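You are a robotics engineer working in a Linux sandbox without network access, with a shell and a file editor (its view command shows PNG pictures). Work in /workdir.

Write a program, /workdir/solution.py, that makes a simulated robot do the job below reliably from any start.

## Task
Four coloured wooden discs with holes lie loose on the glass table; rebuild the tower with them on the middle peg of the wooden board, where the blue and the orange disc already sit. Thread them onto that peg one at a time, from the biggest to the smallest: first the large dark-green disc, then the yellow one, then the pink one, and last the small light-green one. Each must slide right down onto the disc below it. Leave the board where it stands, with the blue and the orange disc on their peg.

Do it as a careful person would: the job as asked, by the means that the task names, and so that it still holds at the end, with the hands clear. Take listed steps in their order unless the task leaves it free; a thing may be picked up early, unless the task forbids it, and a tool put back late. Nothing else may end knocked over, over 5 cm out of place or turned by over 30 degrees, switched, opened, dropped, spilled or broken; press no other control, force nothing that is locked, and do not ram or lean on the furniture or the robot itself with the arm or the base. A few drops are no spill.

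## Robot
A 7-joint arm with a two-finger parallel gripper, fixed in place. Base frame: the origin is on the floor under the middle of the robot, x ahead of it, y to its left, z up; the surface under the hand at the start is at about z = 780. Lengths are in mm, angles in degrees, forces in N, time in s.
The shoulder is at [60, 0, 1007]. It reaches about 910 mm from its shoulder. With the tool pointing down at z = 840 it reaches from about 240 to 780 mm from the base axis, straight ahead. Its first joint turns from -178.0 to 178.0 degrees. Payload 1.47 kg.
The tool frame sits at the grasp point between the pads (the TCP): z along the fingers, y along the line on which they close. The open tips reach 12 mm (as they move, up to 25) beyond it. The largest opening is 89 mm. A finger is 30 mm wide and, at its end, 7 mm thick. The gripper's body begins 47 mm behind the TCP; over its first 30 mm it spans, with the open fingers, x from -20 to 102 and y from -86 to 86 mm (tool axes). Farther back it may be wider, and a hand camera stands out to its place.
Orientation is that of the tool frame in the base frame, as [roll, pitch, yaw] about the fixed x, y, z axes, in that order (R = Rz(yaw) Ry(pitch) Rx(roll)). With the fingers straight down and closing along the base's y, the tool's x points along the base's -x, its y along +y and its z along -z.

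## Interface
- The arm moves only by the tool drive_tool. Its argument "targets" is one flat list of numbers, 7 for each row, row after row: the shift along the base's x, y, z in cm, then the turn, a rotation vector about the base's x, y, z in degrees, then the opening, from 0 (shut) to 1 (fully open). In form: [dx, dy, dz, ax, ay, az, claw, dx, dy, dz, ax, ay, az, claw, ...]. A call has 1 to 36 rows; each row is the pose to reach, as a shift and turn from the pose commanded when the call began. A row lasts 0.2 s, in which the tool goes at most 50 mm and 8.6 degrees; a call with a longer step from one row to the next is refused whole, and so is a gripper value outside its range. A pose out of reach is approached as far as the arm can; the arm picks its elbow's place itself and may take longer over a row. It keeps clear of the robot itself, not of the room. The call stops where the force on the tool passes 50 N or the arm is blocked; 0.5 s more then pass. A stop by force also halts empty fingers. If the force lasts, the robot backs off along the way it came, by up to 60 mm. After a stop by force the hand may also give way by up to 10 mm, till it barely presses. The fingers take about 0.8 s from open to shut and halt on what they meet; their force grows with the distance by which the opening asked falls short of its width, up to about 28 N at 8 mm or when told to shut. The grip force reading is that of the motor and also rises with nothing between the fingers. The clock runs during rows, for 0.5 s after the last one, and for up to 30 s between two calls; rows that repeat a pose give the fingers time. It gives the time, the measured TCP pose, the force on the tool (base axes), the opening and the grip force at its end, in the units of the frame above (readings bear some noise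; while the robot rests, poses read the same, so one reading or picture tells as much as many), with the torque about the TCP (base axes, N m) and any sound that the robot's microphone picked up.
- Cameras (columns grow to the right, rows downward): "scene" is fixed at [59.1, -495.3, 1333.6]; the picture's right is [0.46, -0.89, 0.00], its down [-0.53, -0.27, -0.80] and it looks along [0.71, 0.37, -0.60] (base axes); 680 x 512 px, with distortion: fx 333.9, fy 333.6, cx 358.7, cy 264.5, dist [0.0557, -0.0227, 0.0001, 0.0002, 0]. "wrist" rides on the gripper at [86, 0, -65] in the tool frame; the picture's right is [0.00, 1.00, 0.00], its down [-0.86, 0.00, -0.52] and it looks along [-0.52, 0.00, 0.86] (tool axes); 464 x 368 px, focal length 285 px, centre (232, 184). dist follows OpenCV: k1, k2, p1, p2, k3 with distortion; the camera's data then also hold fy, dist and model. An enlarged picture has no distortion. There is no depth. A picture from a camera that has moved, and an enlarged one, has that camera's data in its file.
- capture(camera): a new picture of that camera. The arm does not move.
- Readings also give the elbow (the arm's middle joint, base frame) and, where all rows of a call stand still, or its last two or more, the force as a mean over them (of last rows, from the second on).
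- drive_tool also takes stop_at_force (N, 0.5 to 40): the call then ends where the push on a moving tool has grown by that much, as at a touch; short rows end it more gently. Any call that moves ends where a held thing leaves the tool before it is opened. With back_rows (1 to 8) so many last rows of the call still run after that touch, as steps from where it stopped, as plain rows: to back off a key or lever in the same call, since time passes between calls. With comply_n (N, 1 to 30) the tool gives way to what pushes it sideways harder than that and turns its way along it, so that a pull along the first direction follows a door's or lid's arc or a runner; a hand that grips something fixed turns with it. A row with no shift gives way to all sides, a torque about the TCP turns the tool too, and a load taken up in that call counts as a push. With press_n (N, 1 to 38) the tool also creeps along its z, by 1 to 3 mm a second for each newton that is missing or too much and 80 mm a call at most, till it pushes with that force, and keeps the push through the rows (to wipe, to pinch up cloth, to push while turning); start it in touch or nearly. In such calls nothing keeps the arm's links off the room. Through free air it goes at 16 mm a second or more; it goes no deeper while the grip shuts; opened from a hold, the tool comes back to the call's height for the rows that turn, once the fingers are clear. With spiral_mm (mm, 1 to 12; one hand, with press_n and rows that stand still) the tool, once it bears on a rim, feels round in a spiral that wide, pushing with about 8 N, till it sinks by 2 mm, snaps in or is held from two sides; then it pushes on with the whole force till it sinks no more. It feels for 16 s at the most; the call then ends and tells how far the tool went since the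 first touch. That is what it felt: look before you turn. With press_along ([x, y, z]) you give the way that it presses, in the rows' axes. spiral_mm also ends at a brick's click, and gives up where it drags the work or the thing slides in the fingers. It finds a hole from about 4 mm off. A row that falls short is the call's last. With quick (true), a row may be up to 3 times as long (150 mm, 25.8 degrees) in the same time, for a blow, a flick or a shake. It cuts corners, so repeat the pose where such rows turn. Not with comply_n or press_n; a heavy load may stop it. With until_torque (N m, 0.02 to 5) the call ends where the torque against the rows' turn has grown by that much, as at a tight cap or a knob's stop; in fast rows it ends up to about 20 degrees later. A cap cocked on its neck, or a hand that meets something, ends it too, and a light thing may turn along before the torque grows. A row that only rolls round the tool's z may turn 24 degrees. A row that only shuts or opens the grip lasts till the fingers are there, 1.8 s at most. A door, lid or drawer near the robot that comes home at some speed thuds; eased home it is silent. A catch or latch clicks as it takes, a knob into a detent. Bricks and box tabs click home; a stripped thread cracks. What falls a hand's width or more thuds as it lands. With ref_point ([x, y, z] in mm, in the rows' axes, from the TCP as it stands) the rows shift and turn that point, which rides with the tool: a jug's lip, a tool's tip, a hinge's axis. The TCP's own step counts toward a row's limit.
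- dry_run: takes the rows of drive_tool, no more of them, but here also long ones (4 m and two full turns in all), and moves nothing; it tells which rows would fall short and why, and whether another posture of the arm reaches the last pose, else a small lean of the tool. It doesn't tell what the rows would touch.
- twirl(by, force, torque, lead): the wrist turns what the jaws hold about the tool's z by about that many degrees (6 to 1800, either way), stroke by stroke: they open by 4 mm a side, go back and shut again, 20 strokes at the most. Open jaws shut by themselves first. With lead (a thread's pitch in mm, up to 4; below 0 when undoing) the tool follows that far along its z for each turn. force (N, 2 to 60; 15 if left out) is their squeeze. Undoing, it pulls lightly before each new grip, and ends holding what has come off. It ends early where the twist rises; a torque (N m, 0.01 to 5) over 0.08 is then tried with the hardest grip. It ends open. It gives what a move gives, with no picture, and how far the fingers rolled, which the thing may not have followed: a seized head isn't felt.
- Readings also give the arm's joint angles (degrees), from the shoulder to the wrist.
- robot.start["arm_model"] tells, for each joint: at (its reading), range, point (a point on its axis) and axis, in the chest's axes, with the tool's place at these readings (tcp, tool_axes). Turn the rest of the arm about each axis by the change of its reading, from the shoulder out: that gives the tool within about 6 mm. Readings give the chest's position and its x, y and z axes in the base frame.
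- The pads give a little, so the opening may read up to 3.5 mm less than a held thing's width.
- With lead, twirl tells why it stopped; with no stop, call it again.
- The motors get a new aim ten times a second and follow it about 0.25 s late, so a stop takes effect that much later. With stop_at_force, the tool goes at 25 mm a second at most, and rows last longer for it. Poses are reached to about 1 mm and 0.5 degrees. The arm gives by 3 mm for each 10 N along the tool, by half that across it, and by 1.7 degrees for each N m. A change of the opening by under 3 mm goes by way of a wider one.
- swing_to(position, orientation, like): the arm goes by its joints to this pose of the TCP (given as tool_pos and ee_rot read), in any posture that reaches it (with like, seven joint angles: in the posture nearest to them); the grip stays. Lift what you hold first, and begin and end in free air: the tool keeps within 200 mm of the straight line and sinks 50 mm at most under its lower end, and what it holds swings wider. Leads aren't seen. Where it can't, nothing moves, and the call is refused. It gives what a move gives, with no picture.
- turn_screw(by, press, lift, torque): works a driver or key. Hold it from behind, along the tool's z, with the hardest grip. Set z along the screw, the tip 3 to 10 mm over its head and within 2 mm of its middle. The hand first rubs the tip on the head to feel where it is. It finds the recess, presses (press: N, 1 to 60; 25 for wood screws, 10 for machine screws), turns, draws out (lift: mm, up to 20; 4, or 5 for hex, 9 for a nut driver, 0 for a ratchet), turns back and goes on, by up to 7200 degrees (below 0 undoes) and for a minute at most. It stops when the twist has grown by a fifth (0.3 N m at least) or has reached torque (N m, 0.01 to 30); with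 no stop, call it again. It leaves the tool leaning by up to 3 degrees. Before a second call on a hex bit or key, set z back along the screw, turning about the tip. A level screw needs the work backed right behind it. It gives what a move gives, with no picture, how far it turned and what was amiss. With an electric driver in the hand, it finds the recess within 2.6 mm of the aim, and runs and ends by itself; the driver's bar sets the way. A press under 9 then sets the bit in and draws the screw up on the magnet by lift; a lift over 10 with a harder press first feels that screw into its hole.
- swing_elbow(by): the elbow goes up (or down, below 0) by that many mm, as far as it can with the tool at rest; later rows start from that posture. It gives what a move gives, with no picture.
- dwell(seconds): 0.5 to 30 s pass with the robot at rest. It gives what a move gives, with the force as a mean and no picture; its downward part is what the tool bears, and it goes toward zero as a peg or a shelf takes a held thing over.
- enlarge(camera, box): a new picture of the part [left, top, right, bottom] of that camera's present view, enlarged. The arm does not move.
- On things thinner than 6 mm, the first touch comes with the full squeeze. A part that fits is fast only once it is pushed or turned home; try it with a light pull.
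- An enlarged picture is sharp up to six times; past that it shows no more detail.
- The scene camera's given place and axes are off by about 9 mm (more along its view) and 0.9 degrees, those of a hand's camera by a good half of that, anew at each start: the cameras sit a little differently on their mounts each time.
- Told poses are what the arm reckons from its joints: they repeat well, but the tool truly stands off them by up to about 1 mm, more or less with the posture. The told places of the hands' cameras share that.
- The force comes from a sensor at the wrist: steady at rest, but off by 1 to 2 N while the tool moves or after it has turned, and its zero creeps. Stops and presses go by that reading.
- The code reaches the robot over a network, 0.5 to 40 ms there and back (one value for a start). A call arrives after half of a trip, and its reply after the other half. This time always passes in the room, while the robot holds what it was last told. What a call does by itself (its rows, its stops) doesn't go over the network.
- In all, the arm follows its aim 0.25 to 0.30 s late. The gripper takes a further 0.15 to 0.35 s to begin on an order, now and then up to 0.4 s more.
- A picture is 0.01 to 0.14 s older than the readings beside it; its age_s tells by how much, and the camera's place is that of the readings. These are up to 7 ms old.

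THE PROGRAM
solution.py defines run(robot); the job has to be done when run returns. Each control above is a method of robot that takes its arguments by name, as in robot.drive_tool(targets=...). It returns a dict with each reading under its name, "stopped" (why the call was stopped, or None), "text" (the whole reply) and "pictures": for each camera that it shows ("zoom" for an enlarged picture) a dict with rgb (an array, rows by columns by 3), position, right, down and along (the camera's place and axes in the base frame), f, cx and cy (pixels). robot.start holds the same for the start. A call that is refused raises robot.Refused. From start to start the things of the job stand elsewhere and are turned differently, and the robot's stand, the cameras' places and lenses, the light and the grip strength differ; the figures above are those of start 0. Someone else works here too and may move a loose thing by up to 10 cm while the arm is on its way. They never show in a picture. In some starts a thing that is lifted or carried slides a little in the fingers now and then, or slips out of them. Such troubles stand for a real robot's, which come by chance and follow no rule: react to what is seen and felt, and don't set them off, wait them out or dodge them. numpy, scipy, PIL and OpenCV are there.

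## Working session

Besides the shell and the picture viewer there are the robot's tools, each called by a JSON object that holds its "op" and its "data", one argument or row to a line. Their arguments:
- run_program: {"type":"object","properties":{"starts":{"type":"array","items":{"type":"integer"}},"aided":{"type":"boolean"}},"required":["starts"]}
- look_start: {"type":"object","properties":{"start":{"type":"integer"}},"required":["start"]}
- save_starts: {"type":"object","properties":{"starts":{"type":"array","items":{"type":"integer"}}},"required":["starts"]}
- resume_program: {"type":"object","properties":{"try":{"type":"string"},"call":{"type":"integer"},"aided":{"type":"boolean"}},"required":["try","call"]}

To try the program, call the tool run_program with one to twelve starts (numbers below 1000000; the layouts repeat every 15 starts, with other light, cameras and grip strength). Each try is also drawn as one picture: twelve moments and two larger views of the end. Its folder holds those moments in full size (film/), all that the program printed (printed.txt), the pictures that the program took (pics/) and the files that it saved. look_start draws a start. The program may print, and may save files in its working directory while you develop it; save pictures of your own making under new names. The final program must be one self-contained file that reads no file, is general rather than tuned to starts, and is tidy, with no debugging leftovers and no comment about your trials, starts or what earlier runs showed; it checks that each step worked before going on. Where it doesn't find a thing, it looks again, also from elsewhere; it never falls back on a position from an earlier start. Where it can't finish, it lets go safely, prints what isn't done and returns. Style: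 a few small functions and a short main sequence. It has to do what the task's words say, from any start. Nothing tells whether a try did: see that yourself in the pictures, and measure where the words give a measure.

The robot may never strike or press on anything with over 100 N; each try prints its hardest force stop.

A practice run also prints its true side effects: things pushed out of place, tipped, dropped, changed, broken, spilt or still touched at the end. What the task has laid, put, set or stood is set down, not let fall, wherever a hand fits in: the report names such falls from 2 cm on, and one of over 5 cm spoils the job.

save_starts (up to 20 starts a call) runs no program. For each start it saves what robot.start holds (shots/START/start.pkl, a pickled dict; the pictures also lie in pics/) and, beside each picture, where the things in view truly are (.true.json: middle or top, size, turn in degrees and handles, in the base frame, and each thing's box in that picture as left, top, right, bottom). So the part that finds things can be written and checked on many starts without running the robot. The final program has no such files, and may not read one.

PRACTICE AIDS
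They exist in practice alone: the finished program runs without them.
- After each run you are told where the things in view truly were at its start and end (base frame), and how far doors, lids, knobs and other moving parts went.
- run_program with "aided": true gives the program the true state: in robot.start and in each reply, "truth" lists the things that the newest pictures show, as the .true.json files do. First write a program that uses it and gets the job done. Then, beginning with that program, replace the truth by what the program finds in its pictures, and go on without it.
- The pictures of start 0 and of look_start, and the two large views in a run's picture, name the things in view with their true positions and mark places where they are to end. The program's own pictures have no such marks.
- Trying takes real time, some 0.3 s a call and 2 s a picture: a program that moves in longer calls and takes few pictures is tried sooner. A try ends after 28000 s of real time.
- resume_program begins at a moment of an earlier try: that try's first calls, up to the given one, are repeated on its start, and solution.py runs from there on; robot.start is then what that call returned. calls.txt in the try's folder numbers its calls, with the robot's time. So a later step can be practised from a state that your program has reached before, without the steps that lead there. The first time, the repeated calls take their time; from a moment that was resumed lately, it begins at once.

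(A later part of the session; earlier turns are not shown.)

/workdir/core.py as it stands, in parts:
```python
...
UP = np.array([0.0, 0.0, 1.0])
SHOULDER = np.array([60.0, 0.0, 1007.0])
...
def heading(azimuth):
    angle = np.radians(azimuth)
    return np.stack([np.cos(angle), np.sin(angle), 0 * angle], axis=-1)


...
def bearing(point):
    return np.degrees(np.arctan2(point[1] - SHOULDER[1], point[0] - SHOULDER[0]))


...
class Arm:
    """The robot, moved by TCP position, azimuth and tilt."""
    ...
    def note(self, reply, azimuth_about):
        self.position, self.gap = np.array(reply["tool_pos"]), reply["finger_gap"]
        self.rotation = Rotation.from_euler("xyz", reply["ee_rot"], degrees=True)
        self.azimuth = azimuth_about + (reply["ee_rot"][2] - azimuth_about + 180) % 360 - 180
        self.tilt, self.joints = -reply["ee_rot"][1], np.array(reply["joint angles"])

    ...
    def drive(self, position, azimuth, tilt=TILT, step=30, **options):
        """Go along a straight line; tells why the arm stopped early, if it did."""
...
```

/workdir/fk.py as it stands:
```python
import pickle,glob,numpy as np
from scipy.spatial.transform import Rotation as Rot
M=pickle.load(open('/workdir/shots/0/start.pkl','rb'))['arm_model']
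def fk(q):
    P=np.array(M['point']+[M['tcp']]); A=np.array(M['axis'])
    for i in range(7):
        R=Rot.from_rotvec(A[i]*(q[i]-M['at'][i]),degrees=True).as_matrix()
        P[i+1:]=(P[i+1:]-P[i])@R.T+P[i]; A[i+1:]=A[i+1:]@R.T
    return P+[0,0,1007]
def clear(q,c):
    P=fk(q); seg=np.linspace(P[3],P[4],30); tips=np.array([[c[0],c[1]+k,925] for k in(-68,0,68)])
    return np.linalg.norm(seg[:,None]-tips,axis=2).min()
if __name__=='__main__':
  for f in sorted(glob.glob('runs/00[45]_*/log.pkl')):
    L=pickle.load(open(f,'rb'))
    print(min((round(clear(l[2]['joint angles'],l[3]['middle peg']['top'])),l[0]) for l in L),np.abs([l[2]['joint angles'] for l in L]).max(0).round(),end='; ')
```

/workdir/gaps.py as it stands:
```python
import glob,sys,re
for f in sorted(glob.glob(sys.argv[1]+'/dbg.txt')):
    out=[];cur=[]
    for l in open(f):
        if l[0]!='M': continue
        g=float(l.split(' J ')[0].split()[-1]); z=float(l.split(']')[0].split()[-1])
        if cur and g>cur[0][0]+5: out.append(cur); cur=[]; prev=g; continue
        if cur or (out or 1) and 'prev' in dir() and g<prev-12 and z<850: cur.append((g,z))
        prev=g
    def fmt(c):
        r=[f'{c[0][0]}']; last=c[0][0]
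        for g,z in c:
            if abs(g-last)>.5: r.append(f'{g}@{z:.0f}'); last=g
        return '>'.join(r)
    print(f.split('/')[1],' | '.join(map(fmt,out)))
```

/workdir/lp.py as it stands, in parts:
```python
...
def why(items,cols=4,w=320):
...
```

{"op": "run_program", "data": {
  "starts": [1201,2302,3403,4504,5605,6706,7807,8908,9009,10110,11211,12312]
}}

```text
start 1201: the program ran to its end; ended at 325 s after 210 calls; force stops 0; side effects: none; picture: runs/013_start1201/film.png
truly, at the start (base frame, mm): large green disc middle [689.0, -178.0, 788.0], turned 161.0 degrees; middle peg top [571.0, 75.0, 792.0], turned -92.0 degrees; yellow disc middle [494.0, -144.0, 788.0], turned 15.0 degrees; pink disc middle [567.0, 436.0, 788.0], turned -165.0 degrees; small green disc middle [399.0, 296.0, 788.0], turned 131.0 degrees; terminal cover middle [703.0, 317.0, 816.0], turned to -0.0 degrees (shut 0.0, open 85.0); orange disc middle [572.0, 76.0, 815.0], turned -73.0 degrees; red stop button middle [731.0, 423.0, 869.0], slid to 0.0 (shut 0.0, open 4.0); blue disc middle [571.0, 75.0, 800.0], turned -90.0 degrees; wooden peg board middle [571.0, 75.0, 852.0], turned -92.0 degrees; power unit middle [773.0, 364.0, 818.0], turned -90.0 degrees; black capacitor middle [835.0, 408.0, 863.0], turned -90.0 degrees
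truly, at the end (base frame, mm): large green disc middle [572.0, 75.0, 831.0], turned 175.0 degrees; middle peg top [571.0, 75.0, 792.0], turned -92.0 degrees; yellow disc middle [571.0, 76.0, 846.0], turned -19.0 degrees; pink disc middle [571.0, 76.0, 861.0], turned 152.0 degrees; small green disc middle [572.0, 76.0, 876.0], turned 147.0 degrees; orange disc middle [572.0, 76.0, 815.0], turned -73.0 degrees; blue disc middle [571.0, 75.0, 800.0], turned -90.0 degrees; wooden peg board middle [571.0, 75.0, 852.0], turned -92.0 degrees; terminal cover middle [703.0, 317.0, 816.0], turned to -0.0 degrees (shut 0.0, open 85.0); mains cord middle [823.0, -21.0, 783.0]; red stop button middle [731.0, 423.0, 869.0], slid to 0.0 (shut 0.0, open 4.0)
truly, parts that move: terminal cover turns from 0 (shut) to 85 (open) degrees: -0 at the start, -0 to -0 on the way, -0 at the end; red stop button slides from 0 (shut) to 4 (open) mm: 0 at the start, 0 to 0 on the way, 0 at the end
Trying again: the light-green disc does not show on top of the tower
Trying again: the light-green disc is nowhere to be seen
Trying again: the light-green disc is nowhere to be seen
Trying again: the light-green disc is nowhere to be seen
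The tower is rebuilt.

start 2302: the program ran to its end; ended at 179 s after 125 calls; force stops 0; side effects: none; picture: runs/013_start2302/film.png
truly, at the start (base frame, mm): large green disc middle [762.0, 18.0, 788.0], turned -63.0 degrees; middle peg top [521.0, 125.0, 792.0], turned -92.0 degrees; yellow disc middle [463.0, -31.0, 788.0], turned 135.0 degrees; pink disc middle [518.0, 454.0, 788.0], turned -145.0 degrees; small green disc middle [446.0, 366.0, 788.0], turned -99.0 degrees; orange disc middle [522.0, 126.0, 815.0], turned -73.0 degrees; blue disc middle [521.0, 125.0, 800.0], turned -90.0 degrees; wooden peg board middle [521.0, 125.0, 852.0], turned -92.0 degrees
truly, at the end (base frame, mm): large green disc middle [521.0, 125.0, 831.0], turned -118.0 degrees; middle peg top [521.0, 125.0, 792.0], turned -92.0 degrees; yellow disc middle [522.0, 125.0, 846.0], turned 63.0 degrees; pink disc middle [521.0, 126.0, 861.0], turned -147.0 degrees; small green disc middle [522.0, 126.0, 876.0], turned -144.0 degrees; orange disc middle [522.0, 126.0, 815.0], turned -73.0 degrees; blue disc middle [521.0, 125.0, 800.0], turned -90.0 degrees; wooden peg board middle [521.0, 125.0, 852.0], turned -92.0 degrees; terminal cover middle [653.0, 367.0, 816.0], turned to -0.0 degrees (shut 0.0, open 85.0); mains cord middle [773.0, 29.0, 783.0]; red stop button middle [681.0, 473.0, 869.0], slid to 0.0 (shut 0.0, open 4.0)
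truly, parts that move: terminal cover turns from 0 (shut) to 85 (open) degrees: -0 at the start, -0 to -0 on the way, -0 at the end; red stop button slides from 0 (shut) to 4 (open) mm: 0 at the start, 0 to 0 on the way, 0 at the end
The tower is rebuilt.

start 3403: the program ran to its end; ended at 162 s after 95 calls; force stops 0; side effects: none; picture: runs/013_start3403/film.png
truly, at the start (base frame, mm): large green disc middle [573.0, 128.0, 788.0], turned -3.0 degrees; middle peg top [471.0, 175.0, 792.0], turned -92.0 degrees; yellow disc middle [378.0, 67.0, 788.0], turned 17.0 degrees; pink disc middle [452.0, 553.0, 788.0], turned 176.0 degrees; small green disc middle [331.0, 458.0, 788.0], turned -169.0 degrees; orange disc middle [472.0, 176.0, 815.0], turned -73.0 degrees; blue disc middle [471.0, 175.0, 800.0], turned -90.0 degrees; wooden peg board middle [471.0, 175.0, 852.0], turned -92.0 degrees; mains cord middle [723.0, 79.0, 783.0]
truly, at the end (base frame, mm): large green disc middle [472.0, 175.0, 831.0], turned -94.0 degrees; middle peg top [471.0, 175.0, 792.0], turned -92.0 degrees; yellow disc middle [470.0, 175.0, 846.0], turned -123.0 degrees; pink disc middle [451.0, 552.0, 788.0], turned -179.0 degrees; small green disc middle [331.0, 458.0, 788.0], turned -169.0 degrees; red stop button middle [631.0, 523.0, 869.0], slid to 0.0 (shut 0.0, open 4.0); terminal cover middle [603.0, 417.0, 816.0], turned to -0.0 degrees (shut 0.0, open 85.0); power unit middle [673.0, 464.0, 818.0], turned -90.0 degrees; black capacitor middle [735.0, 508.0, 863.0], turned -90.0 degrees; servo plug middle [710.0, 631.0, 821.0], turned -8.0 degrees; small grey parts bag middle [692.0, 611.0, 786.0]; servo drive middle [717.0, 681.0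, 819.0], turned -98.0 degrees; servo lead middle [809.0, 591.0, 794.0]; orange disc middle [472.0, 176.0, 815.0], turned -73.0 degrees; blue disc middle [471.0, 175.0, 800.0], turned -90.0 degrees; wooden peg board middle [471.0, 175.0, 852.0], turned -92.0 degrees
truly, parts that move: terminal cover turns from 0 (shut) to 85 (open) degrees: -0 at the start, -0 to -0 on the way, -0 at the end; red stop button slides from 0 (shut) to 4 (open) mm: 0 at the start, 0 to 0 on the way, 0 at the end
Stopped: it found no way there; nothing moved. Discs not on the tower: pink, light-green.

start 4504: the program ran to its end; ended at 75 s after 39 calls; force stops 0; side effects: none; picture: runs/013_start4504/film.png
truly, at the start (base frame, mm): large green disc middle [688.0, -70.0, 788.0], turned 78.0 degrees; middle peg top [471.0, 175.0, 792.0], turned -92.0 degrees; yellow disc middle [349.0, -109.0, 788.0], turned -173.0 degrees; pink disc middle [390.0, 463.0, 788.0], turned 130.0 degrees; small green disc middle [333.0, 331.0, 788.0], turned -174.0 degrees; orange disc middle [472.0, 176.0, 815.0], turned -73.0 degrees; blue disc middle [471.0, 175.0, 800.0], turned -90.0 degrees; wooden peg board middle [471.0, 175.0, 852.0], turned -92.0 degrees
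truly, at the end (base frame, mm): large green disc middle [689.0, -70.0, 788.0], turned 78.0 degrees; middle peg top [471.0, 175.0, 792.0], turned -92.0 degrees; yellow disc middle [349.0, -109.0, 788.0], turned -173.0 degrees; pink disc middle [390.0, 463.0, 788.0], turned 130.0 degrees; small green disc middle [333.0, 331.0, 788.0], turned -174.0 degrees; mains cord middle [723.0, 79.0, 783.0]; mains plug middle [745.0, -159.0, 678.0], turned 0.0 degrees; orange disc middle [472.0, 176.0, 815.0], turned -73.0 degrees; blue disc middle [471.0, 175.0, 800.0], turned -90.0 degrees; wooden peg board middle [471.0, 175.0, 852.0], turned -92.0 degrees
truly, parts that move: terminal cover turns from 0 (shut) to 85 (open) degrees: -0 at the start, -0 to -0 on the way, -0 at the end; red stop button slides from 0 (shut) to 4 (open) mm: 0 at the start, 0 to 0 on the way, 0 at the end
Stopped: it found no way there; nothing moved. Discs not on the tower: dark-green, yellow, pink, light-green.

start 5605: the program ran to its end; ended at 178 s after 123 calls; force stops 0; side effects: none; picture: runs/013_start5605/film.png
truly, at the start (base frame, mm): large green disc middle [667.0, 99.0, 788.0], turned 155.0 degrees; middle peg top [571.0, 125.0, 792.0], turned -92.0 degrees; yellow disc middle [532.0, -58.0, 788.0], turned 154.0 degrees; pink disc middle [555.0, 501.0, 788.0], turned -59.0 degrees; small green disc middle [440.0, 285.0, 788.0], turned -109.0 degrees; orange disc middle [572.0, 126.0, 815.0], turned -73.0 degrees; blue disc middle [571.0, 125.0, 800.0], turned -90.0 degrees; wooden peg board middle [571.0, 125.0, 852.0], turned -92.0 degrees
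truly, at the end (base frame, mm): large green disc middle [572.0, 125.0, 831.0], turned 54.0 degrees; middle peg top [571.0, 125.0, 792.0], turned -92.0 degrees; yellow disc middle [572.0, 126.0, 846.0], turned 122.0 degrees; pink disc middle [572.0, 125.0, 861.0], turned -106.0 degrees; small green disc middle [572.0, 125.0, 876.0], turned -109.0 degrees; orange disc middle [572.0, 126.0, 815.0], turned -73.0 degrees; blue disc middle [571.0, 125.0, 800.0], turned -90.0 degrees; wooden peg board middle [571.0, 125.0, 852.0], turned -92.0 degrees; terminal cover middle [703.0, 367.0, 816.0], turned to -0.0 degrees (shut 0.0, open 85.0); mains cord middle [823.0, 29.0, 783.0]; red stop button middle [731.0, 473.0, 869.0], slid to 0.0 (shut 0.0, open 4.0)
truly, parts that move: terminal cover turns from 0 (shut) to 85 (open) degrees: -0 at the start, -0 to -0 on the way, -0 at the end; red stop button slides from 0 (shut) to 4 (open) mm: 0 at the start, 0 to 0 on the way, 0 at the end; servo flange turns from 0 (shut) to 360 (open) degrees: 0 at the start, 0 to 0 on the way, 0 at the end
The tower is rebuilt.

start 6706: the program ran to its end; ended at 219 s after 149 calls; force stops 0; side effects: none; picture: runs/013_start6706/film.png
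truly, at the start (base frame, mm): large green disc middle [689.0, -178.0, 788.0], turned 161.0 degrees; middle peg top [571.0, 75.0, 792.0], turned -92.0 degrees; yellow disc middle [494.0, -144.0, 788.0], turned 15.0 degrees; pink disc middle [567.0, 436.0, 788.0], turned -165.0 degrees; small green disc middle [399.0, 296.0, 788.0], turned 131.0 degrees; orange disc middle [572.0, 76.0, 815.0], turned -73.0 degrees; blue disc middle [571.0, 75.0, 800.0], turned -90.0 degrees; wooden peg board middle [571.0, 75.0, 852.0], turned -92.0 degrees
truly, at the end (base frame, mm): large green disc middle [570.0, 79.0, 831.0], turned 175.0 degrees; middle peg top [570.0, 77.0, 792.0], turned -92.0 degrees; yellow disc middle [571.0, 77.0, 846.0], turned -16.0 degrees; pink disc middle [571.0, 78.0, 861.0], turned 162.0 degrees; small green disc middle [571.0, 77.0, 876.0], turned 140.0 degrees; orange disc middle [571.0, 78.0, 815.0], turned -72.0 degrees; blue disc middle [570.0, 77.0, 800.0], turned -89.0 degrees; wooden peg board middle [570.0, 77.0, 852.0], turned -92.0 degrees; terminal cover middle [703.0, 317.0, 816.0], turned to -0.0 degrees (shut 0.0, open 85.0); mains cord middle [823.0, -21.0, 783.0]; red stop button middle [731.0, 423.0, 869.0], slid to 0.0 (shut 0.0, open 4.0)
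truly, parts that move: terminal cover turns from 0 (shut) to 85 (open) degrees: -0 at the start, -0 to -0 on the way, -0 at the end; red stop button slides from 0 (shut) to 4 (open) mm: 0 at the start, 0 to 0 on the way, 0 at the end; servo flange turns from 0 (shut) to 360 (open) degrees: 0 at the start, 0 to 0 on the way, 0 at the end
Trying again: stopped in row 16: the force on the tool changed by as much as was asked; the commanded pose now lies on the row's line, as far along as the tool got
The tower is rebuilt.

start 7807: the program ran to its end; ended at 179 s after 134 calls; force stops 0; side effects: none; picture: runs/013_start7807/film.png
truly, at the start (base frame, mm): large green disc middle [762.0, 18.0, 788.0], turned -63.0 degrees; middle peg top [521.0, 125.0, 792.0], turned -92.0 degrees; yellow disc middle [463.0, -31.0, 788.0], turned 135.0 degrees; pink disc middle [518.0, 454.0, 788.0], turned -145.0 degrees; small green disc middle [446.0, 366.0, 788.0], turned -99.0 degrees; orange disc middle [522.0, 126.0, 815.0], turned -73.0 degrees; blue disc middle [521.0, 125.0, 800.0], turned -90.0 degrees; wooden peg board middle [521.0, 125.0, 852.0], turned -92.0 degrees
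truly, at the end (base frame, mm): large green disc middle [521.0, 127.0, 831.0], turned -114.0 degrees; middle peg top [522.0, 127.0, 792.0], turned -93.0 degrees; yellow disc middle [522.0, 128.0, 846.0], turned 73.0 degrees; pink disc middle [522.0, 128.0, 861.0], turned -138.0 degrees; small green disc middle [521.0, 127.0, 876.0], turned -139.0 degrees; orange disc middle [523.0, 127.0, 815.0], turned -73.0 degrees; blue disc middle [522.0, 126.0, 800.0], turned -90.0 degrees; wooden peg board middle [522.0, 127.0, 852.0], turned -93.0 degrees; terminal cover middle [653.0, 367.0, 816.0], turned to -0.0 degrees (shut 0.0, open 85.0); mains cord middle [773.0, 29.0, 783.0]; red stop button middle [681.0, 473.0, 869.0], slid to 0.0 (shut 0.0, open 4.0)
truly, parts that move: terminal cover turns from 0 (shut) to 85 (open) degrees: -0 at the start, -0 to -0 on the way, -0 at the end; red stop button slides from 0 (shut) to 4 (open) mm: 0 at the start, 0 to 0 on the way, 0 at the end
Trying again: the light-green disc does not show on top of the tower
The tower is rebuilt.

start 8908: the program ran to its end; ended at 187 s after 127 calls; force stops 0; side effects: none; picture: runs/013_start8908/film.png
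truly, at the start (base frame, mm): large green disc middle [573.0, 128.0, 788.0], turned -3.0 degrees; middle peg top [471.0, 175.0, 792.0], turned -92.0 degrees; yellow disc middle [378.0, 67.0, 788.0], turned 17.0 degrees; pink disc middle [452.0, 553.0, 788.0], turned 176.0 degrees; small green disc middle [331.0, 458.0, 788.0], turned -169.0 degrees; orange disc middle [472.0, 176.0, 815.0], turned -73.0 degrees; blue disc middle [471.0, 175.0, 800.0], turned -90.0 degrees; wooden peg board middle [471.0, 175.0, 852.0], turned -92.0 degrees; terminal cover middle [603.0, 417.0, 816.0], turned to -0.0 degrees (shut 0.0, open 85.0)
truly, at the end (base frame, mm): large green disc middle [472.0, 176.0, 831.0], turned -95.0 degrees; middle peg top [472.0, 175.0, 792.0], turned -92.0 degrees; yellow disc middle [471.0, 175.0, 846.0], turned -117.0 degrees; pink disc middle [471.0, 176.0, 861.0], turned 119.0 degrees; small green disc middle [472.0, 175.0, 876.0], turned 130.0 degrees; orange disc middle [473.0, 176.0, 815.0], turned -73.0 degrees; blue disc middle [471.0, 175.0, 800.0], turned -90.0 degrees; wooden peg board middle [472.0, 175.0, 852.0], turned -92.0 degrees; terminal cover middle [603.0, 417.0, 816.0], turned to -0.0 degrees (shut 0.0, open 85.0); mains cord middle [723.0, 79.0, 783.0]; red stop button middle [631.0, 523.0, 869.0], slid to 0.0 (shut 0.0, open 4.0)
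truly, parts that move: terminal cover turns from 0 (shut) to 85 (open) degrees: -0 at the start, -0 to -0 on the way, -0 at the end; red stop button slides from 0 (shut) to 4 (open) mm: 0 at the start, 0 to 0 on the way, 0 at the end; servo flange turns from 0 (shut) to 360 (open) degrees: 0 at the start, 0 to 0 on the way, 0 at the end
The tower is rebuilt.

start 9009: the program ran to its end; ended at 186 s after 129 calls; force stops 0; side effects: none; picture: runs/013_start9009/film.png
truly, at the start (base frame, mm): large green disc middle [720.0, -2.0, 788.0], turned 33.0 degrees; middle peg top [471.0, 175.0, 792.0], turned -92.0 degrees; yellow disc middle [408.0, -39.0, 788.0], turned 102.0 degrees; pink disc middle [438.0, 521.0, 788.0], turned -137.0 degrees; small green disc middle [296.0, 398.0, 788.0], turned 92.0 degrees; orange disc middle [472.0, 176.0, 815.0], turned -73.0 degrees; blue disc middle [471.0, 175.0, 800.0], turned -90.0 degrees; wooden peg board middle [471.0, 175.0, 852.0], turned -92.0 degrees; terminal cover middle [603.0, 417.0, 816.0], turned to -0.0 degrees (shut 0.0, open 85.0); red stop button middle [631.0, 523.0, 869.0], slid to 0.0 (shut 0.0, open 4.0); power unit middle [673.0, 464.0, 818.0], turned -90.0 degrees; black capacitor middle [735.0, 508.0, 863.0], turned -90.0 degrees
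truly, at the end (base frame, mm): large green disc middle [472.0, 177.0, 831.0], turned 12.0 degrees; middle peg top [472.0, 176.0, 792.0], turned -92.0 degrees; yellow disc middle [471.0, 176.0, 846.0], turned 14.0 degrees; pink disc middle [472.0, 176.0, 861.0], turned 163.0 degrees; small green disc middle [472.0, 175.0, 876.0], turned 72.0 degrees; orange disc middle [472.0, 177.0, 815.0], turned -73.0 degrees; blue disc middle [471.0, 176.0, 800.0], turned -90.0 degrees; wooden peg board middle [472.0, 176.0, 852.0], turned -92.0 degrees; terminal cover middle [603.0, 417.0, 816.0], turned to -0.0 degrees (shut 0.0, open 85.0); mains cord middle [723.0, 79.0, 783.0]; red stop button middle [631.0, 523.0, 869.0], slid to 0.0 (shut 0.0, open 4.0)
truly, parts that move: terminal cover turns from 0 (shut) to 85 (open) degrees: -0 at the start, -0 to -0 on the way, -0 at the end; red stop button slides from 0 (shut) to 4 (open) mm: 0 at the start, 0 to 0 on the way, 0 at the end
The tower is rebuilt.

start 10110: the program ran to its end; ended at 158 s after 95 calls; force stops 0; side effects: none; picture: runs/013_start10110/film.png
truly, at the start (base frame, mm): large green disc middle [632.0, -117.0, 788.0], turned -147.0 degrees; middle peg top [521.0, 125.0, 792.0], turned -92.0 degrees; yellow disc middle [348.0, 40.0, 788.0], turned 32.0 degrees; pink disc middle [507.0, 522.0, 788.0], turned -157.0 degrees; small green disc middle [478.0, 399.0, 788.0], turned 42.0 degrees
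truly, at the end (base frame, mm): pink disc middle [507.0, 522.0, 788.0], turned -157.0 degrees; small green disc middle [478.0, 399.0, 788.0], turned 42.0 degrees; red stop button middle [681.0, 473.0, 869.0], slid to 0.0 (shut 0.0, open 4.0); terminal cover middle [653.0, 367.0, 816.0], turned to -0.0 degrees (shut 0.0, open 85.0); servo plug middle [760.0, 581.0, 821.0], turned -8.0 degrees; black capacitor middle [785.0, 458.0, 863.0], turned -90.0 degrees; small grey parts bag middle [742.0, 561.0, 786.0]; power unit middle [723.0, 414.0, 818.0], turned -90.0 degrees; servo drive middle [767.0, 631.0, 819.0], turned -98.0 degrees; servo lead middle [859.0, 541.0, 794.0]
truly, parts that move: terminal cover turns from 0 (shut) to 85 (open) degrees: -0 at the start, -0 to -0 on the way, -0 at the end; red stop button slides from 0 (shut) to 4 (open) mm: 0 at the start, 0 to 0 on the way, 0 at the end
Stopped: it found no way there; nothing moved. Discs not on the tower: pink, light-green.

start 11211: the program ran to its end; ended at 160 s after 96 calls; force stops 0; side effects: none; picture: runs/013_start11211/film.png
truly, at the start (base frame, mm): large green disc middle [680.0, 107.0, 788.0], turned -75.0 degrees; middle peg top [471.0, 175.0, 792.0], turned -92.0 degrees; yellow disc middle [395.0, 19.0, 788.0], turned -25.0 degrees; pink disc middle [430.0, 573.0, 788.0], turned 109.0 degrees; small green disc middle [396.0, 475.0, 788.0], turned -76.0 degrees; orange disc middle [472.0, 176.0, 815.0], turned -73.0 degrees; blue disc middle [471.0, 175.0, 800.0], turned -90.0 degrees; wooden peg board middle [471.0, 175.0, 852.0], turned -92.0 degrees; mains cord middle [723.0, 79.0, 783.0]
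truly, at the end (base frame, mm): pink disc middle [430.0, 574.0, 788.0], turned 109.0 degrees; small green disc middle [396.0, 475.0, 788.0], turned -76.0 degrees; red stop button middle [631.0, 523.0, 869.0], slid to 0.0 (shut 0.0, open 4.0); terminal cover middle [603.0, 417.0, 816.0], turned to -0.0 degrees (shut 0.0, open 85.0); servo plug middle [710.0, 631.0, 821.0], turned -8.0 degrees; small grey parts bag middle [692.0, 611.0, 786.0]; power unit middle [673.0, 464.0, 818.0], turned -90.0 degrees; black capacitor middle [735.0, 508.0, 863.0], turned -90.0 degrees; servo drive middle [717.0, 681.0, 819.0], turned -98.0 degrees; servo flange middle [723.0, 728.0, 821.0], turned to 0.0 degrees (shut 0.0, open 360.0); servo lead middle [809.0, 591.0, 794.0]; wooden peg board middle [472.0, 176.0, 852.0], turned -93.0 degrees
truly, parts that move: terminal cover turns from 0 (shut) to 85 (open) degrees: -0 at the start, -0 to -0 on the way, -0 at the end; red stop button slides from 0 (shut) to 4 (open) mm: 0 at the start, 0 to 0 on the way, 0 at the end; laptop lid turns from 0 (shut) to 135 (open) degrees: 115.4 at the start, 115.4 to 115.4 on the way, 115.4 at the end; servo flange turns from 0 (shut) to 360 (open) degrees: 0 at the start, 0 to 0 on the way, 0 at the end
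Stopped: it found no way there; nothing moved. Discs not on the tower: pink, light-green.

start 12312: the program ran to its end; ended at 173 s after 121 calls; force stops 0; side effects: none; picture: runs/013_start12312/film.png
truly, at the start (base frame, mm): large green disc middle [736.0, -37.0, 788.0], turned 94.0 degrees; middle peg top [521.0, 75.0, 792.0], turned -92.0 degrees; yellow disc middle [399.0, -100.0, 788.0], turned -145.0 degrees; pink disc middle [517.0, 489.0, 788.0], turned 103.0 degrees; small green disc middle [358.0, 372.0, 788.0], turned -116.0 degrees
truly, at the end (base frame, mm): large green disc middle [522.0, 77.0, 831.0], turned 47.0 degrees; middle peg top [523.0, 76.0, 792.0], turned -92.0 degrees; yellow disc middle [524.0, 76.0, 846.0], turned 138.0 degrees; pink disc middle [523.0, 75.0, 861.0], turned 43.0 degrees; small green disc middle [523.0, 76.0, 876.0], turned -135.0 degrees; orange disc middle [524.0, 76.0, 815.0], turned -73.0 degrees; blue disc middle [523.0, 75.0, 800.0], turned -90.0 degrees; wooden peg board middle [523.0, 76.0, 852.0], turned -92.0 degrees; terminal cover middle [653.0, 317.0, 816.0], turned to -0.0 degrees (shut 0.0, open 85.0); mains cord middle [773.0, -21.0, 783.0]; red stop button middle [681.0, 423.0, 869.0], slid to 0.0 (shut 0.0, open 4.0)
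truly, parts that move: terminal cover turns from 0 (shut) to 85 (open) degrees: -0 at the start, -0 to -0 on the way, -0 at the end; red stop button slides from 0 (shut) to 4 (open) mm: 0 at the start, 0 to 0 on the way, 0 at the end; servo flange turns from 0 (shut) to 360 (open) degrees: 0 at the start, 0 to 0 on the way, 0 at the end
The tower is rebuilt.
```

```bash
cd /workdir && for s in 3403 4504 10110 11211; do grep '^M' runs/013_start$s/dbg.txt | tail -4 | head -3 | cut -c1-120; echo; done; for r in runs/013_*; do for n in $(grep swing_to $r/calls.txt | awk '{print $1}'); do echo $r; grep -B1 "^M $n " $r/dbg.txt | cut -c1-130; done; done; grep -B6 'row 16' runs/013_start6706/dbg.txt | cut -c1-130; python gaps.py 'runs/013_*'; grep 'light-green' runs/013_start7807/dbg.txt | tail -3;  grep 'light-green' runs/013_start1201/dbg.txt | grep -v None | tail -3; grep enlarge runs/013_start1201/calls.txt | tail -6
```

```text
M 91 150.8 [451.1, 551.1, 829.8] 55 [0.5, -0.3, -0.2] 39.2 J 82 39 -26 104 61 10 -46 | 
M 92 158.6 [451.2, 550.4, 808.5] 55 [-0.1, 0.4, -0.1] 39.2 J 78 41 -21 103 64 8 -50 | stopped in row 36: the force on th
M 93 159.7 [451.2, 550.4, 808.5] 55 [0.1, 0.4, -0.2] 50.9 J 78 41 -21 103 64 8 -50 | 

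M 35 64.2 [685.6, -68.5, 828.7] -6 [0.1, -0.1, -0.1] 48.8 J 139 -34 -149 113 -76 9 59 | 
M 36 71.9 [685.6, -69.0, 808.4] -6 [0.0, 0.1, 0.5] 48.8 J 136 -38 -146 111 -86 12 67 | stopped in row 36: the force on t
M 37 73.2 [685.6, -69.0, 808.3] -6 [-0.1, 0.2, 0.3] 60.8 J 136 -38 -146 111 -86 12 67 | 

M 91 146.6 [503.0, 521.5, 828.3] 50 [0.6, 0.1, -0.1] 39.1 J 72 39 -21 103 55 9 -42 | 
M 92 154.5 [503.5, 521.3, 808.7] 50 [0.2, -0.2, 1.0] 39.1 J 70 41 -18 102 57 6 -45 | stopped in row 36: the force on the
M 93 155.7 [503.2, 521.2, 808.3] 50 [-0.2, -0.5, -0.2] 50.9 J 70 41 -17 102 57 6 -45 | 

M 92 148.8 [429.1, 571.4, 830.8] 57 [0.0, 0.1, 0.0] 39.2 J 85 40 -27 103 61 12 -46 | 
M 93 156.4 [429.5, 572.3, 809.7] 57 [-0.2, -0.1, 0.5] 39.2 J 83 42 -25 101 66 10 -50 | stopped in row 35: the force on t
M 94 157.6 [429.5, 572.3, 809.7] 57 [-0.1, 0.2, 0.0] 50.8 J 83 42 -25 101 66 10 -50 | 

runs/013_start1201
M 161 232.3 [445.3, 459.6, 1087.2] 50 [0.4, 0.4, -1.1] 52.0 J 158 -54 -74 103 -71 71 40 | 
M 162 235.2 [449.5, 463.3, 1156.9] 50 [0.3, 0.7, -0.9] 52.0 J 54 0 -4 101 0 45 0 | 
runs/013_start1201
M 191 286.5 [133.2, 413.4, 1086.6] 80 [0.6, 0.7, -1.7] 52.0 J 114 114 -165 134 112 152 -49 | 
M 192 291.8 [164.7, 595.8, 1157.0] 80 [0.7, 0.6, -2.1] 52.0 J 88 0 -8 101 0 45 0 | 
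runs/013_start5605
M 94 139.1 [524.9, 127.8, 1087.2] -2 [0.1, 0.1, -0.4] 51.1 J 152 31 -139 133 17 38 7 | 
M 95 142.7 [643.7, 159.9, 1157.3] 15 [0.2, -0.3, -0.3] 51.1 J 41 0 -26 101 0 45 0 | 
V 57 find_disc dark-green [570.41, 77.98, 827.77]
V 57 find_peg_tip dark-green [570.51, 77.2, 924.43]
V 58 find_board_azimuth -2.4
V 59 find_disc yellow [528.87, 79.47, 954.28]
M 60 87.2 [567.5, 75.5, 962.0] -2 [-0.1, -0.1, -0.3] 42.2 J 41 -9 -34 140 -39 16 43 | 
V 61 find_disc yellow [570.98, 76.09, 939.82]
M 62 91.1 [567.4, 77.0, 936.3] -2 [0.1, 0.0, 0.2] 41.4 J 39 -5 -33 141 -42 11 46 | stopped in row 16: the force on the tool change
013_start10110 47.5 | 42.9 | 39.1
013_start11211 48.8 | 44.0 | 39.2
013_start1201 49.0 | 43.2 | 39.1 | 34.3
013_start12312 48.3>47.1@977>46.4@870 | 43.7 | 39.1>38.0@977 | 33.4
013_start2302 48.8 | 43.9 | 39.1 | 34.0
013_start3403 48.8 | 44.0 | 39.7
013_start4504 48.8
013_start5605 48.8 | 43.9 | 38.3 | 33.7
013_start6706 48.6 | 43.3>42.2@976>41.4@936 | 42.9 | 39.1>38.4@960 | 33.8
013_start7807 49.0>48.2@850 | 42.8 | 39.2>38.5@978>37.4@882 | 33.8
013_start8908 48.7 | 44.1 | 39.7 | 33.6
013_start9009 48.0 | 43.2 | 38.7 | 33.6>32.7@979
V 122 find_disc light-green [520.76, 126.36, 938.7]
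V 130 find_disc light-green [517.03, 128.46, 901.06]
V 133 find_disc light-green [520.82, 126.4, 873.71]
V 115 find_disc light-green [527.75, 78.85, 955.41]
V 117 find_disc light-green [569.77, 76.44, 939.22]
V 209 find_disc light-green [570.48, 76.5, 874.98]
117 159.4 s enlarge
125 171.3 s enlarge
128 173.7 s enlarge
153 218.3 s enlarge
181 270.1 s enlarge
209 323.0 s enlarge
```

```bash
cd /workdir && for s in 3403 4504 10110 11211; do grep '^M' runs/013_start$s/dbg.txt | tail -8 | head -3 | cut -c1-120; echo; done; tail -9 runs/013_start4504/calls.txt; python - <<'E'
from lp import *
why([('013_start1201',125,4,876),('013_start1201',128,4,876),('013_start1201',209,4,876),('013_start7807',130,4,876)],w=340)
E
```

```text
M 87 136.4 [426.0, 176.3, 977.8] -2 [0.7, 0.5, -0.6] 39.7 J 167 43 -133 156 23 27 18 | 
M 88 137.8 [425.7, 175.8, 1087.3] -2 [0.1, 0.5, -0.5] 39.7 J 166 48 -142 142 19 47 14 | 
M 89 139.3 [425.8, 176.1, 1087.2] -2 [0.1, 0.2, -0.7] 39.7 J 166 48 -142 142 19 47 14 | 

M 31 51.3 [425.9, 178.5, 977.9] -2 [0.0, -0.3, -0.2] 48.8 J 157 51 -123 154 42 33 5 | 
M 32 53.0 [426.7, 178.0, 1086.8] -2 [-0.3, -0.6, -0.2] 48.8 J 166 47 -142 142 18 46 16 | 
M 33 54.5 [426.8, 178.3, 1086.5] -2 [-0.1, 0.1, -0.5] 48.8 J 166 47 -142 142 18 46 16 | 

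M 87 133.7 [475.1, 128.1, 977.8] -2 [-0.3, 0.4, -0.2] 39.1 J 158 34 -135 153 24 21 6 | 
M 88 135.1 [475.2, 127.0, 1087.2] -2 [0.4, 0.2, 0.3] 39.1 J 154 44 -140 140 26 43 1 | 
M 89 136.6 [475.3, 127.1, 1086.9] -2 [0.2, -0.1, 0.6] 39.1 J 154 43 -140 140 26 42 1 | 

M 88 134.5 [425.4, 177.4, 978.4] -2 [0.0, -0.4, -0.9] 39.2 J 167 43 -132 156 24 27 17 | 
M 89 135.8 [425.1, 177.9, 1086.6] -2 [-0.1, -0.4, -0.5] 39.2 J 167 47 -143 142 17 46 17 | 
M 90 137.4 [425.2, 178.0, 1086.5] -2 [0.2, -0.4, -0.7] 39.2 J 167 47 -143 142 17 46 17 | 

30 48.1 s drive_tool
31 51.3 s drive_tool
32 53.0 s drive_tool
33 54.5 s dwell
34 57.7 s drive_tool
35 64.2 s drive_tool
36 71.9 s drive_tool
37 73.2 s drive_tool
38 75.3 s drive_tool
013_start1201 125 [570.5  76.7 876. ] 0.997 0.4 False [85.58, 0.51, 0.56]
013_start1201 128 [570.3  76.6 876. ] 0.996 0.42 False [85.41, 0.52, 0.53]
013_start1201 209 [570.4  76.5 876. ] 0.995 0.49 True [85.62, 0.51, 0.55]
013_start7807 130 [518.2 128.1 876. ] 1.141 0.49 True [79.11, 0.49, 0.58]
```

View /workdir/m.png

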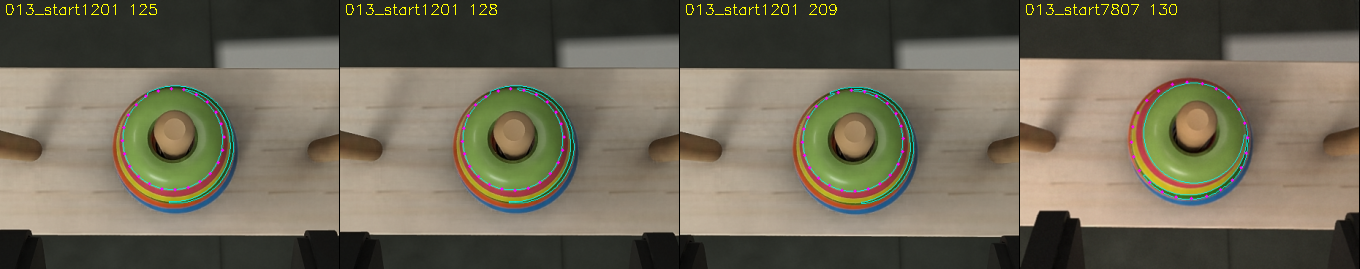

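```bash
cd /workdir && python - <<'E'
from fk import *
def chk(a,b):
    Q=np.linspace(a,b,21); P=np.array([fk(q)[-1] for q in Q]); L=np.linspace(P[0],P[-1],50)
    print('sink',round(min(P[0,2],P[-1,2])-P[:,2].min()),'dev',round(np.linalg.norm(P[:,None]-L,axis=2).min(1).max()), 'dev_t',round(np.linalg.norm(P-np.linspace(P[0],P[-1],21),axis=1).max()))
chk([166,48,-142,142,19,47,14],[46,0,-21,101,0,45,0])
chk([154,44,-140,140,26,43,1],[40,0,-23,101,0,45,0])
print('ok ones')
chk([150,32,-142,134,16,38,6],[31,0,-21,101,0,45,0])
chk([158,-54,-74,103,-71,71,40],[54,0,-4,101,0,45,0])
chk([114,114,-165,134,112,152,-49],[88,0,-8,101,0,45,0])
E
cat core.py > solution.py; cat >> solution.py <<'E'

def run(robot):
    arm=Arm(robot); arm.azimuth=robot.start['ee_rot'][2]; arm.opening=0
    def show(t,o): arm.note(o,0); print(t,o['t'],o['tool_pos'],np.round(o['joint angles']),o['elbow'],o['finger_gap'],o['stopped'])
    show('s',robot.start); p=arm.position.copy()
    for by in (-60,-60,200):
        show(by,robot.swing_elbow(by=by)); show('  drv',robot.drive_tool(targets=[0,0,1,0,0,0,0,0,0,2,0,0,0,0,0,0,1,0,0,0,0,0,0,0,0,0,0,0]))
    for like in ([25,-40,0,142,0,45,25],[60,-45,-30,142,-40,50,60],[-14,-48,38,142,19,47,14]):
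        try: show(like,robot.swing_to(position=p.tolist(),orientation=[180,-35,-2],like=like)); return
        except robot.Refused as e: print(like,e)
    b=float(bearing(p)); goal=SHOULDER+605*heading(b)+150*UP
    arm.drive(goal,b); print(arm.position,arm.joints)
    show('far',robot.swing_to(position=goal.tolist(),orientation=[180,-35,b],like=[b,0,0,100,0,45,0]))
E
```

```text
sink 154 dev 183 dev_t 191
sink 142 dev 169 dev_t 178
ok ones
sink 109 dev 133 dev_t 140
sink 0 dev 165 dev_t 191
sink 272 dev 382 dev_t 445
```

{"op": "resume_program", "data": {
  "try": "013_start4504",
  "call": 32
}}

```text
start 4504: the program ran to its end; ended at 65 s after 11 calls; force stops 0; side effects: disc green is still touched; picture: runs/014_start4504/film.png
truly, at the start (base frame, mm): large green disc middle [688.0, -70.0, 788.0], turned 78.0 degrees; middle peg top [471.0, 175.0, 792.0], turned -92.0 degrees; yellow disc middle [349.0, -109.0, 788.0], turned -173.0 degrees; pink disc middle [390.0, 463.0, 788.0], turned 130.0 degrees; small green disc middle [333.0, 331.0, 788.0], turned -174.0 degrees; orange disc middle [472.0, 176.0, 815.0], turned -73.0 degrees; blue disc middle [471.0, 175.0, 800.0], turned -90.0 degrees; wooden peg board middle [471.0, 175.0, 852.0], turned -92.0 degrees
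truly, at the end (base frame, mm): large green disc middle [608.0, 265.0, 1136.0], turned 111.0 degrees; middle peg top [471.0, 175.0, 792.0], turned -92.0 degrees; yellow disc middle [349.0, -109.0, 788.0], turned -173.0 degrees; pink disc middle [390.0, 463.0, 788.0], turned 130.0 degrees; small green disc middle [333.0, 331.0, 788.0], turned -174.0 degrees; terminal cover middle [603.0, 417.0, 816.0], turned to -0.0 degrees (shut 0.0, open 85.0); orange disc middle [472.0, 176.0, 815.0], turned -73.0 degrees; red stop button middle [631.0, 523.0, 869.0], slid to 0.0 (shut 0.0, open 4.0); blue disc middle [471.0, 175.0, 800.0], turned -90.0 degrees; wooden peg board middle [471.0, 175.0, 852.0], turned -92.0 degrees; black capacitor middle [735.0, 508.0, 863.0], turned -90.0 degrees; power unit middle [673.0, 464.0, 818.0], turned -90.0 degrees; mains cord middle [723.0, 79.0, 783.0]
truly, parts that move: terminal cover turns from 0 (shut) to 85 (open) degrees: -0 at the start, -0 to -0 on the way, -0 at the end; red stop button slides from 0 (shut) to 4 (open) mm: 0 at the start, 0 to 0 on the way, 0 at the end
s 53.0 [426.5, 177.8, 1086.8] [ 166.   47. -142.  142.   18.   46.   16.] [-115.1, 75.0, 1236.0] 48.8 None
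-60 53.8 [426.6, 178.0, 1086.5] [ 166.   47. -142.  142.   18.   46.   16.] [-115.1, 75.0, 1236.0] 48.8 None
  drv 55.1 [425.5, 178.2, 1086.8] [ 166.   48. -142.  142.   19.   46.   15.] [-115.9, 78.0, 1234.1] 48.8 None
-60 56.0 [425.5, 178.1, 1086.7] [ 166.   48. -142.  142.   19.   47.   15.] [-116.1, 77.0, 1234.1] 48.8 None
  drv 57.3 [426.3, 177.9, 1087.0] [ 166.   48. -142.  141.   18.   46.   16.] [-114.9, 75.9, 1235.1] 48.8 None
200 58.3 [425.8, 178.2, 1086.6] [ 175.   43. -149.  142.    8.   45.   24.] [-105.8, 41.2, 1251.1] 48.8 None
  drv 59.7 [425.9, 177.9, 1086.4] [ 169.   46. -144.  142.   15.   46.   18.] [-112.1, 63.9, 1241.1] 48.8 None
[25, -40, 0, 142, 0, 45, 25] it found no way there; nothing moved
[60, -45, -30, 142, -40, 50, 60] it found no way there; nothing moved
[-14, -48, 38, 142, 19, 47, 14] it found no way there; nothing moved
[ 604.9  265.5 1157.4] [ 141.     0.7 -115.4  100.6    1.1   44.6   -0.8]
far 65.0 [604.4, 264.0, 1156.5] [ 170.    0. -145.  101.    1.   45.   -0.] [105.0, 23.0, 1300.1] 48.8 None
```

```bash
cd /workdir && cat core.py > solution.py; cat >> solution.py <<'E'

def run(robot):
    arm=Arm(robot); arm.azimuth=robot.start['ee_rot'][2]; arm.opening=52
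    def show(t,o): arm.note(o,0); print(t,o['t'],o['tool_pos'],np.round(o['joint angles']),o['elbow'],o['finger_gap'],o['stopped'],o['text'].split('\n')[0][:200])
    print(robot.start['text'][:300])
    print(robot.dry_run(targets=[-6.6,13.4,0,0,0,20,.6])['text'][:600])
    show(-60,robot.swing_elbow(by=-60))
    arm.drive(arm.position+150*UP,arm.azimuth); print(arm.position,arm.joints)
    b=float(bearing(arm.position))
    for r,h,like in ((420,125,[b,-34,0,133,0,46,0]),(480,250,[b,-28,0,112,0,61,0]),(550,190,[b,-10,0,105,0,50,0]),(700,100,[b,15,0,85,0,45,0]),(605,150,[b,0,0,100,0,45,0])):
        goal=SHOULDER+r*heading(b)+h*UP
        try: show(r,robot.swing_to(position=goal.tolist(),orientation=[180,-35,b],like=like)); return
        except robot.Refused as e: print(r,e)
E
```

```text
(no output)
```

{"op": "resume_program", "data": {
  "try": "008_start164",
  "call": 107
}}

```text
start 164: the program ran to its end; ended at 154 s after 4 calls; force stops 0; side effects: none; picture: runs/015_start164/film.png
truly, at the start (base frame, mm): large green disc middle [610.0, 25.0, 788.0], turned 109.0 degrees; middle peg top [471.0, 175.0, 792.0], turned -92.0 degrees; yellow disc middle [394.0, -85.0, 788.0], turned -109.0 degrees; pink disc middle [459.0, 511.0, 788.0], turned -79.0 degrees; small green disc middle [311.0, 413.0, 788.0], turned -69.0 degrees; orange disc middle [472.0, 176.0, 815.0], turned -73.0 degrees; blue disc middle [471.0, 175.0, 800.0], turned -90.0 degrees; wooden peg board middle [471.0, 175.0, 852.0], turned -92.0 degrees
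truly, at the end (base frame, mm): large green disc middle [484.0, 171.0, 831.0], turned 68.0 degrees; middle peg top [484.0, 170.0, 792.0], turned -97.0 degrees; yellow disc middle [485.0, 170.0, 846.0], turned 166.0 degrees; pink disc middle [485.0, 170.0, 861.0], turned -93.0 degrees; small green disc middle [311.0, 413.0, 788.0], turned -69.0 degrees; orange disc middle [485.0, 170.0, 815.0], turned -78.0 degrees; blue disc middle [484.0, 170.0, 800.0], turned -95.0 degrees; wooden peg board middle [484.0, 170.0, 852.0], turned -97.0 degrees; terminal cover middle [603.0, 417.0, 816.0], turned to -0.0 degrees (shut 0.0, open 85.0); red stop button middle [631.0, 523.0, 869.0], slid to 0.0 (shut 0.0, open 4.0)
truly, parts that move: terminal cover turns from 0 (shut) to 85 (open) degrees: -0 at the start, -0 to -0 on the way, -0 at the end; red stop button slides from 0 (shut) to 4 (open) mm: 0 at the start, 0 to 0 on the way, 0 at the end; servo flange turns from 0 (shut) to 360 (open) degrees: 0 at the start, 0 to 0 on the way, 0 at the end
t: 148.3
tool_pos: [377.3, 279.6, 977.8]
ee_rot: [179.9, -35.1, 7.6]
force: [0.0, -0.1, 0.1]
moment: [0.01, 0.02, 0.01]
finger_gap: 52.0
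gripper_force: 0.0
joint angles: [175.2, 41.2, -126.2, 151.3, 20.5, 28.6, 26.0]
elbow: [-106.1, 55.9, 1247.8]
out of reach, approached as far as the arm can: row 4
would fall short: row 1 (row 1: the arm would meet the robot's body; short by 149.0 mm and 20.0 degrees; another posture of the arm reaches the last pose)
-60 149.2 [377.4, 279.5, 977.8] [ 175.   41. -126.  151.   20.   29.   26.] [-106.1, 55.9, 1247.8] 52.0 None t: 149.2
[377.4 279.5 977.8] [ 175.2   41.3 -126.2  151.3   20.5   28.6   26. ]
420 153.6 [375.5, 277.2, 1132.6] [ 40. -37.   1. 137.   1.  45.  -1.] [-43.0, -87.0, 1272.8] 52.0 None t: 153.6
```

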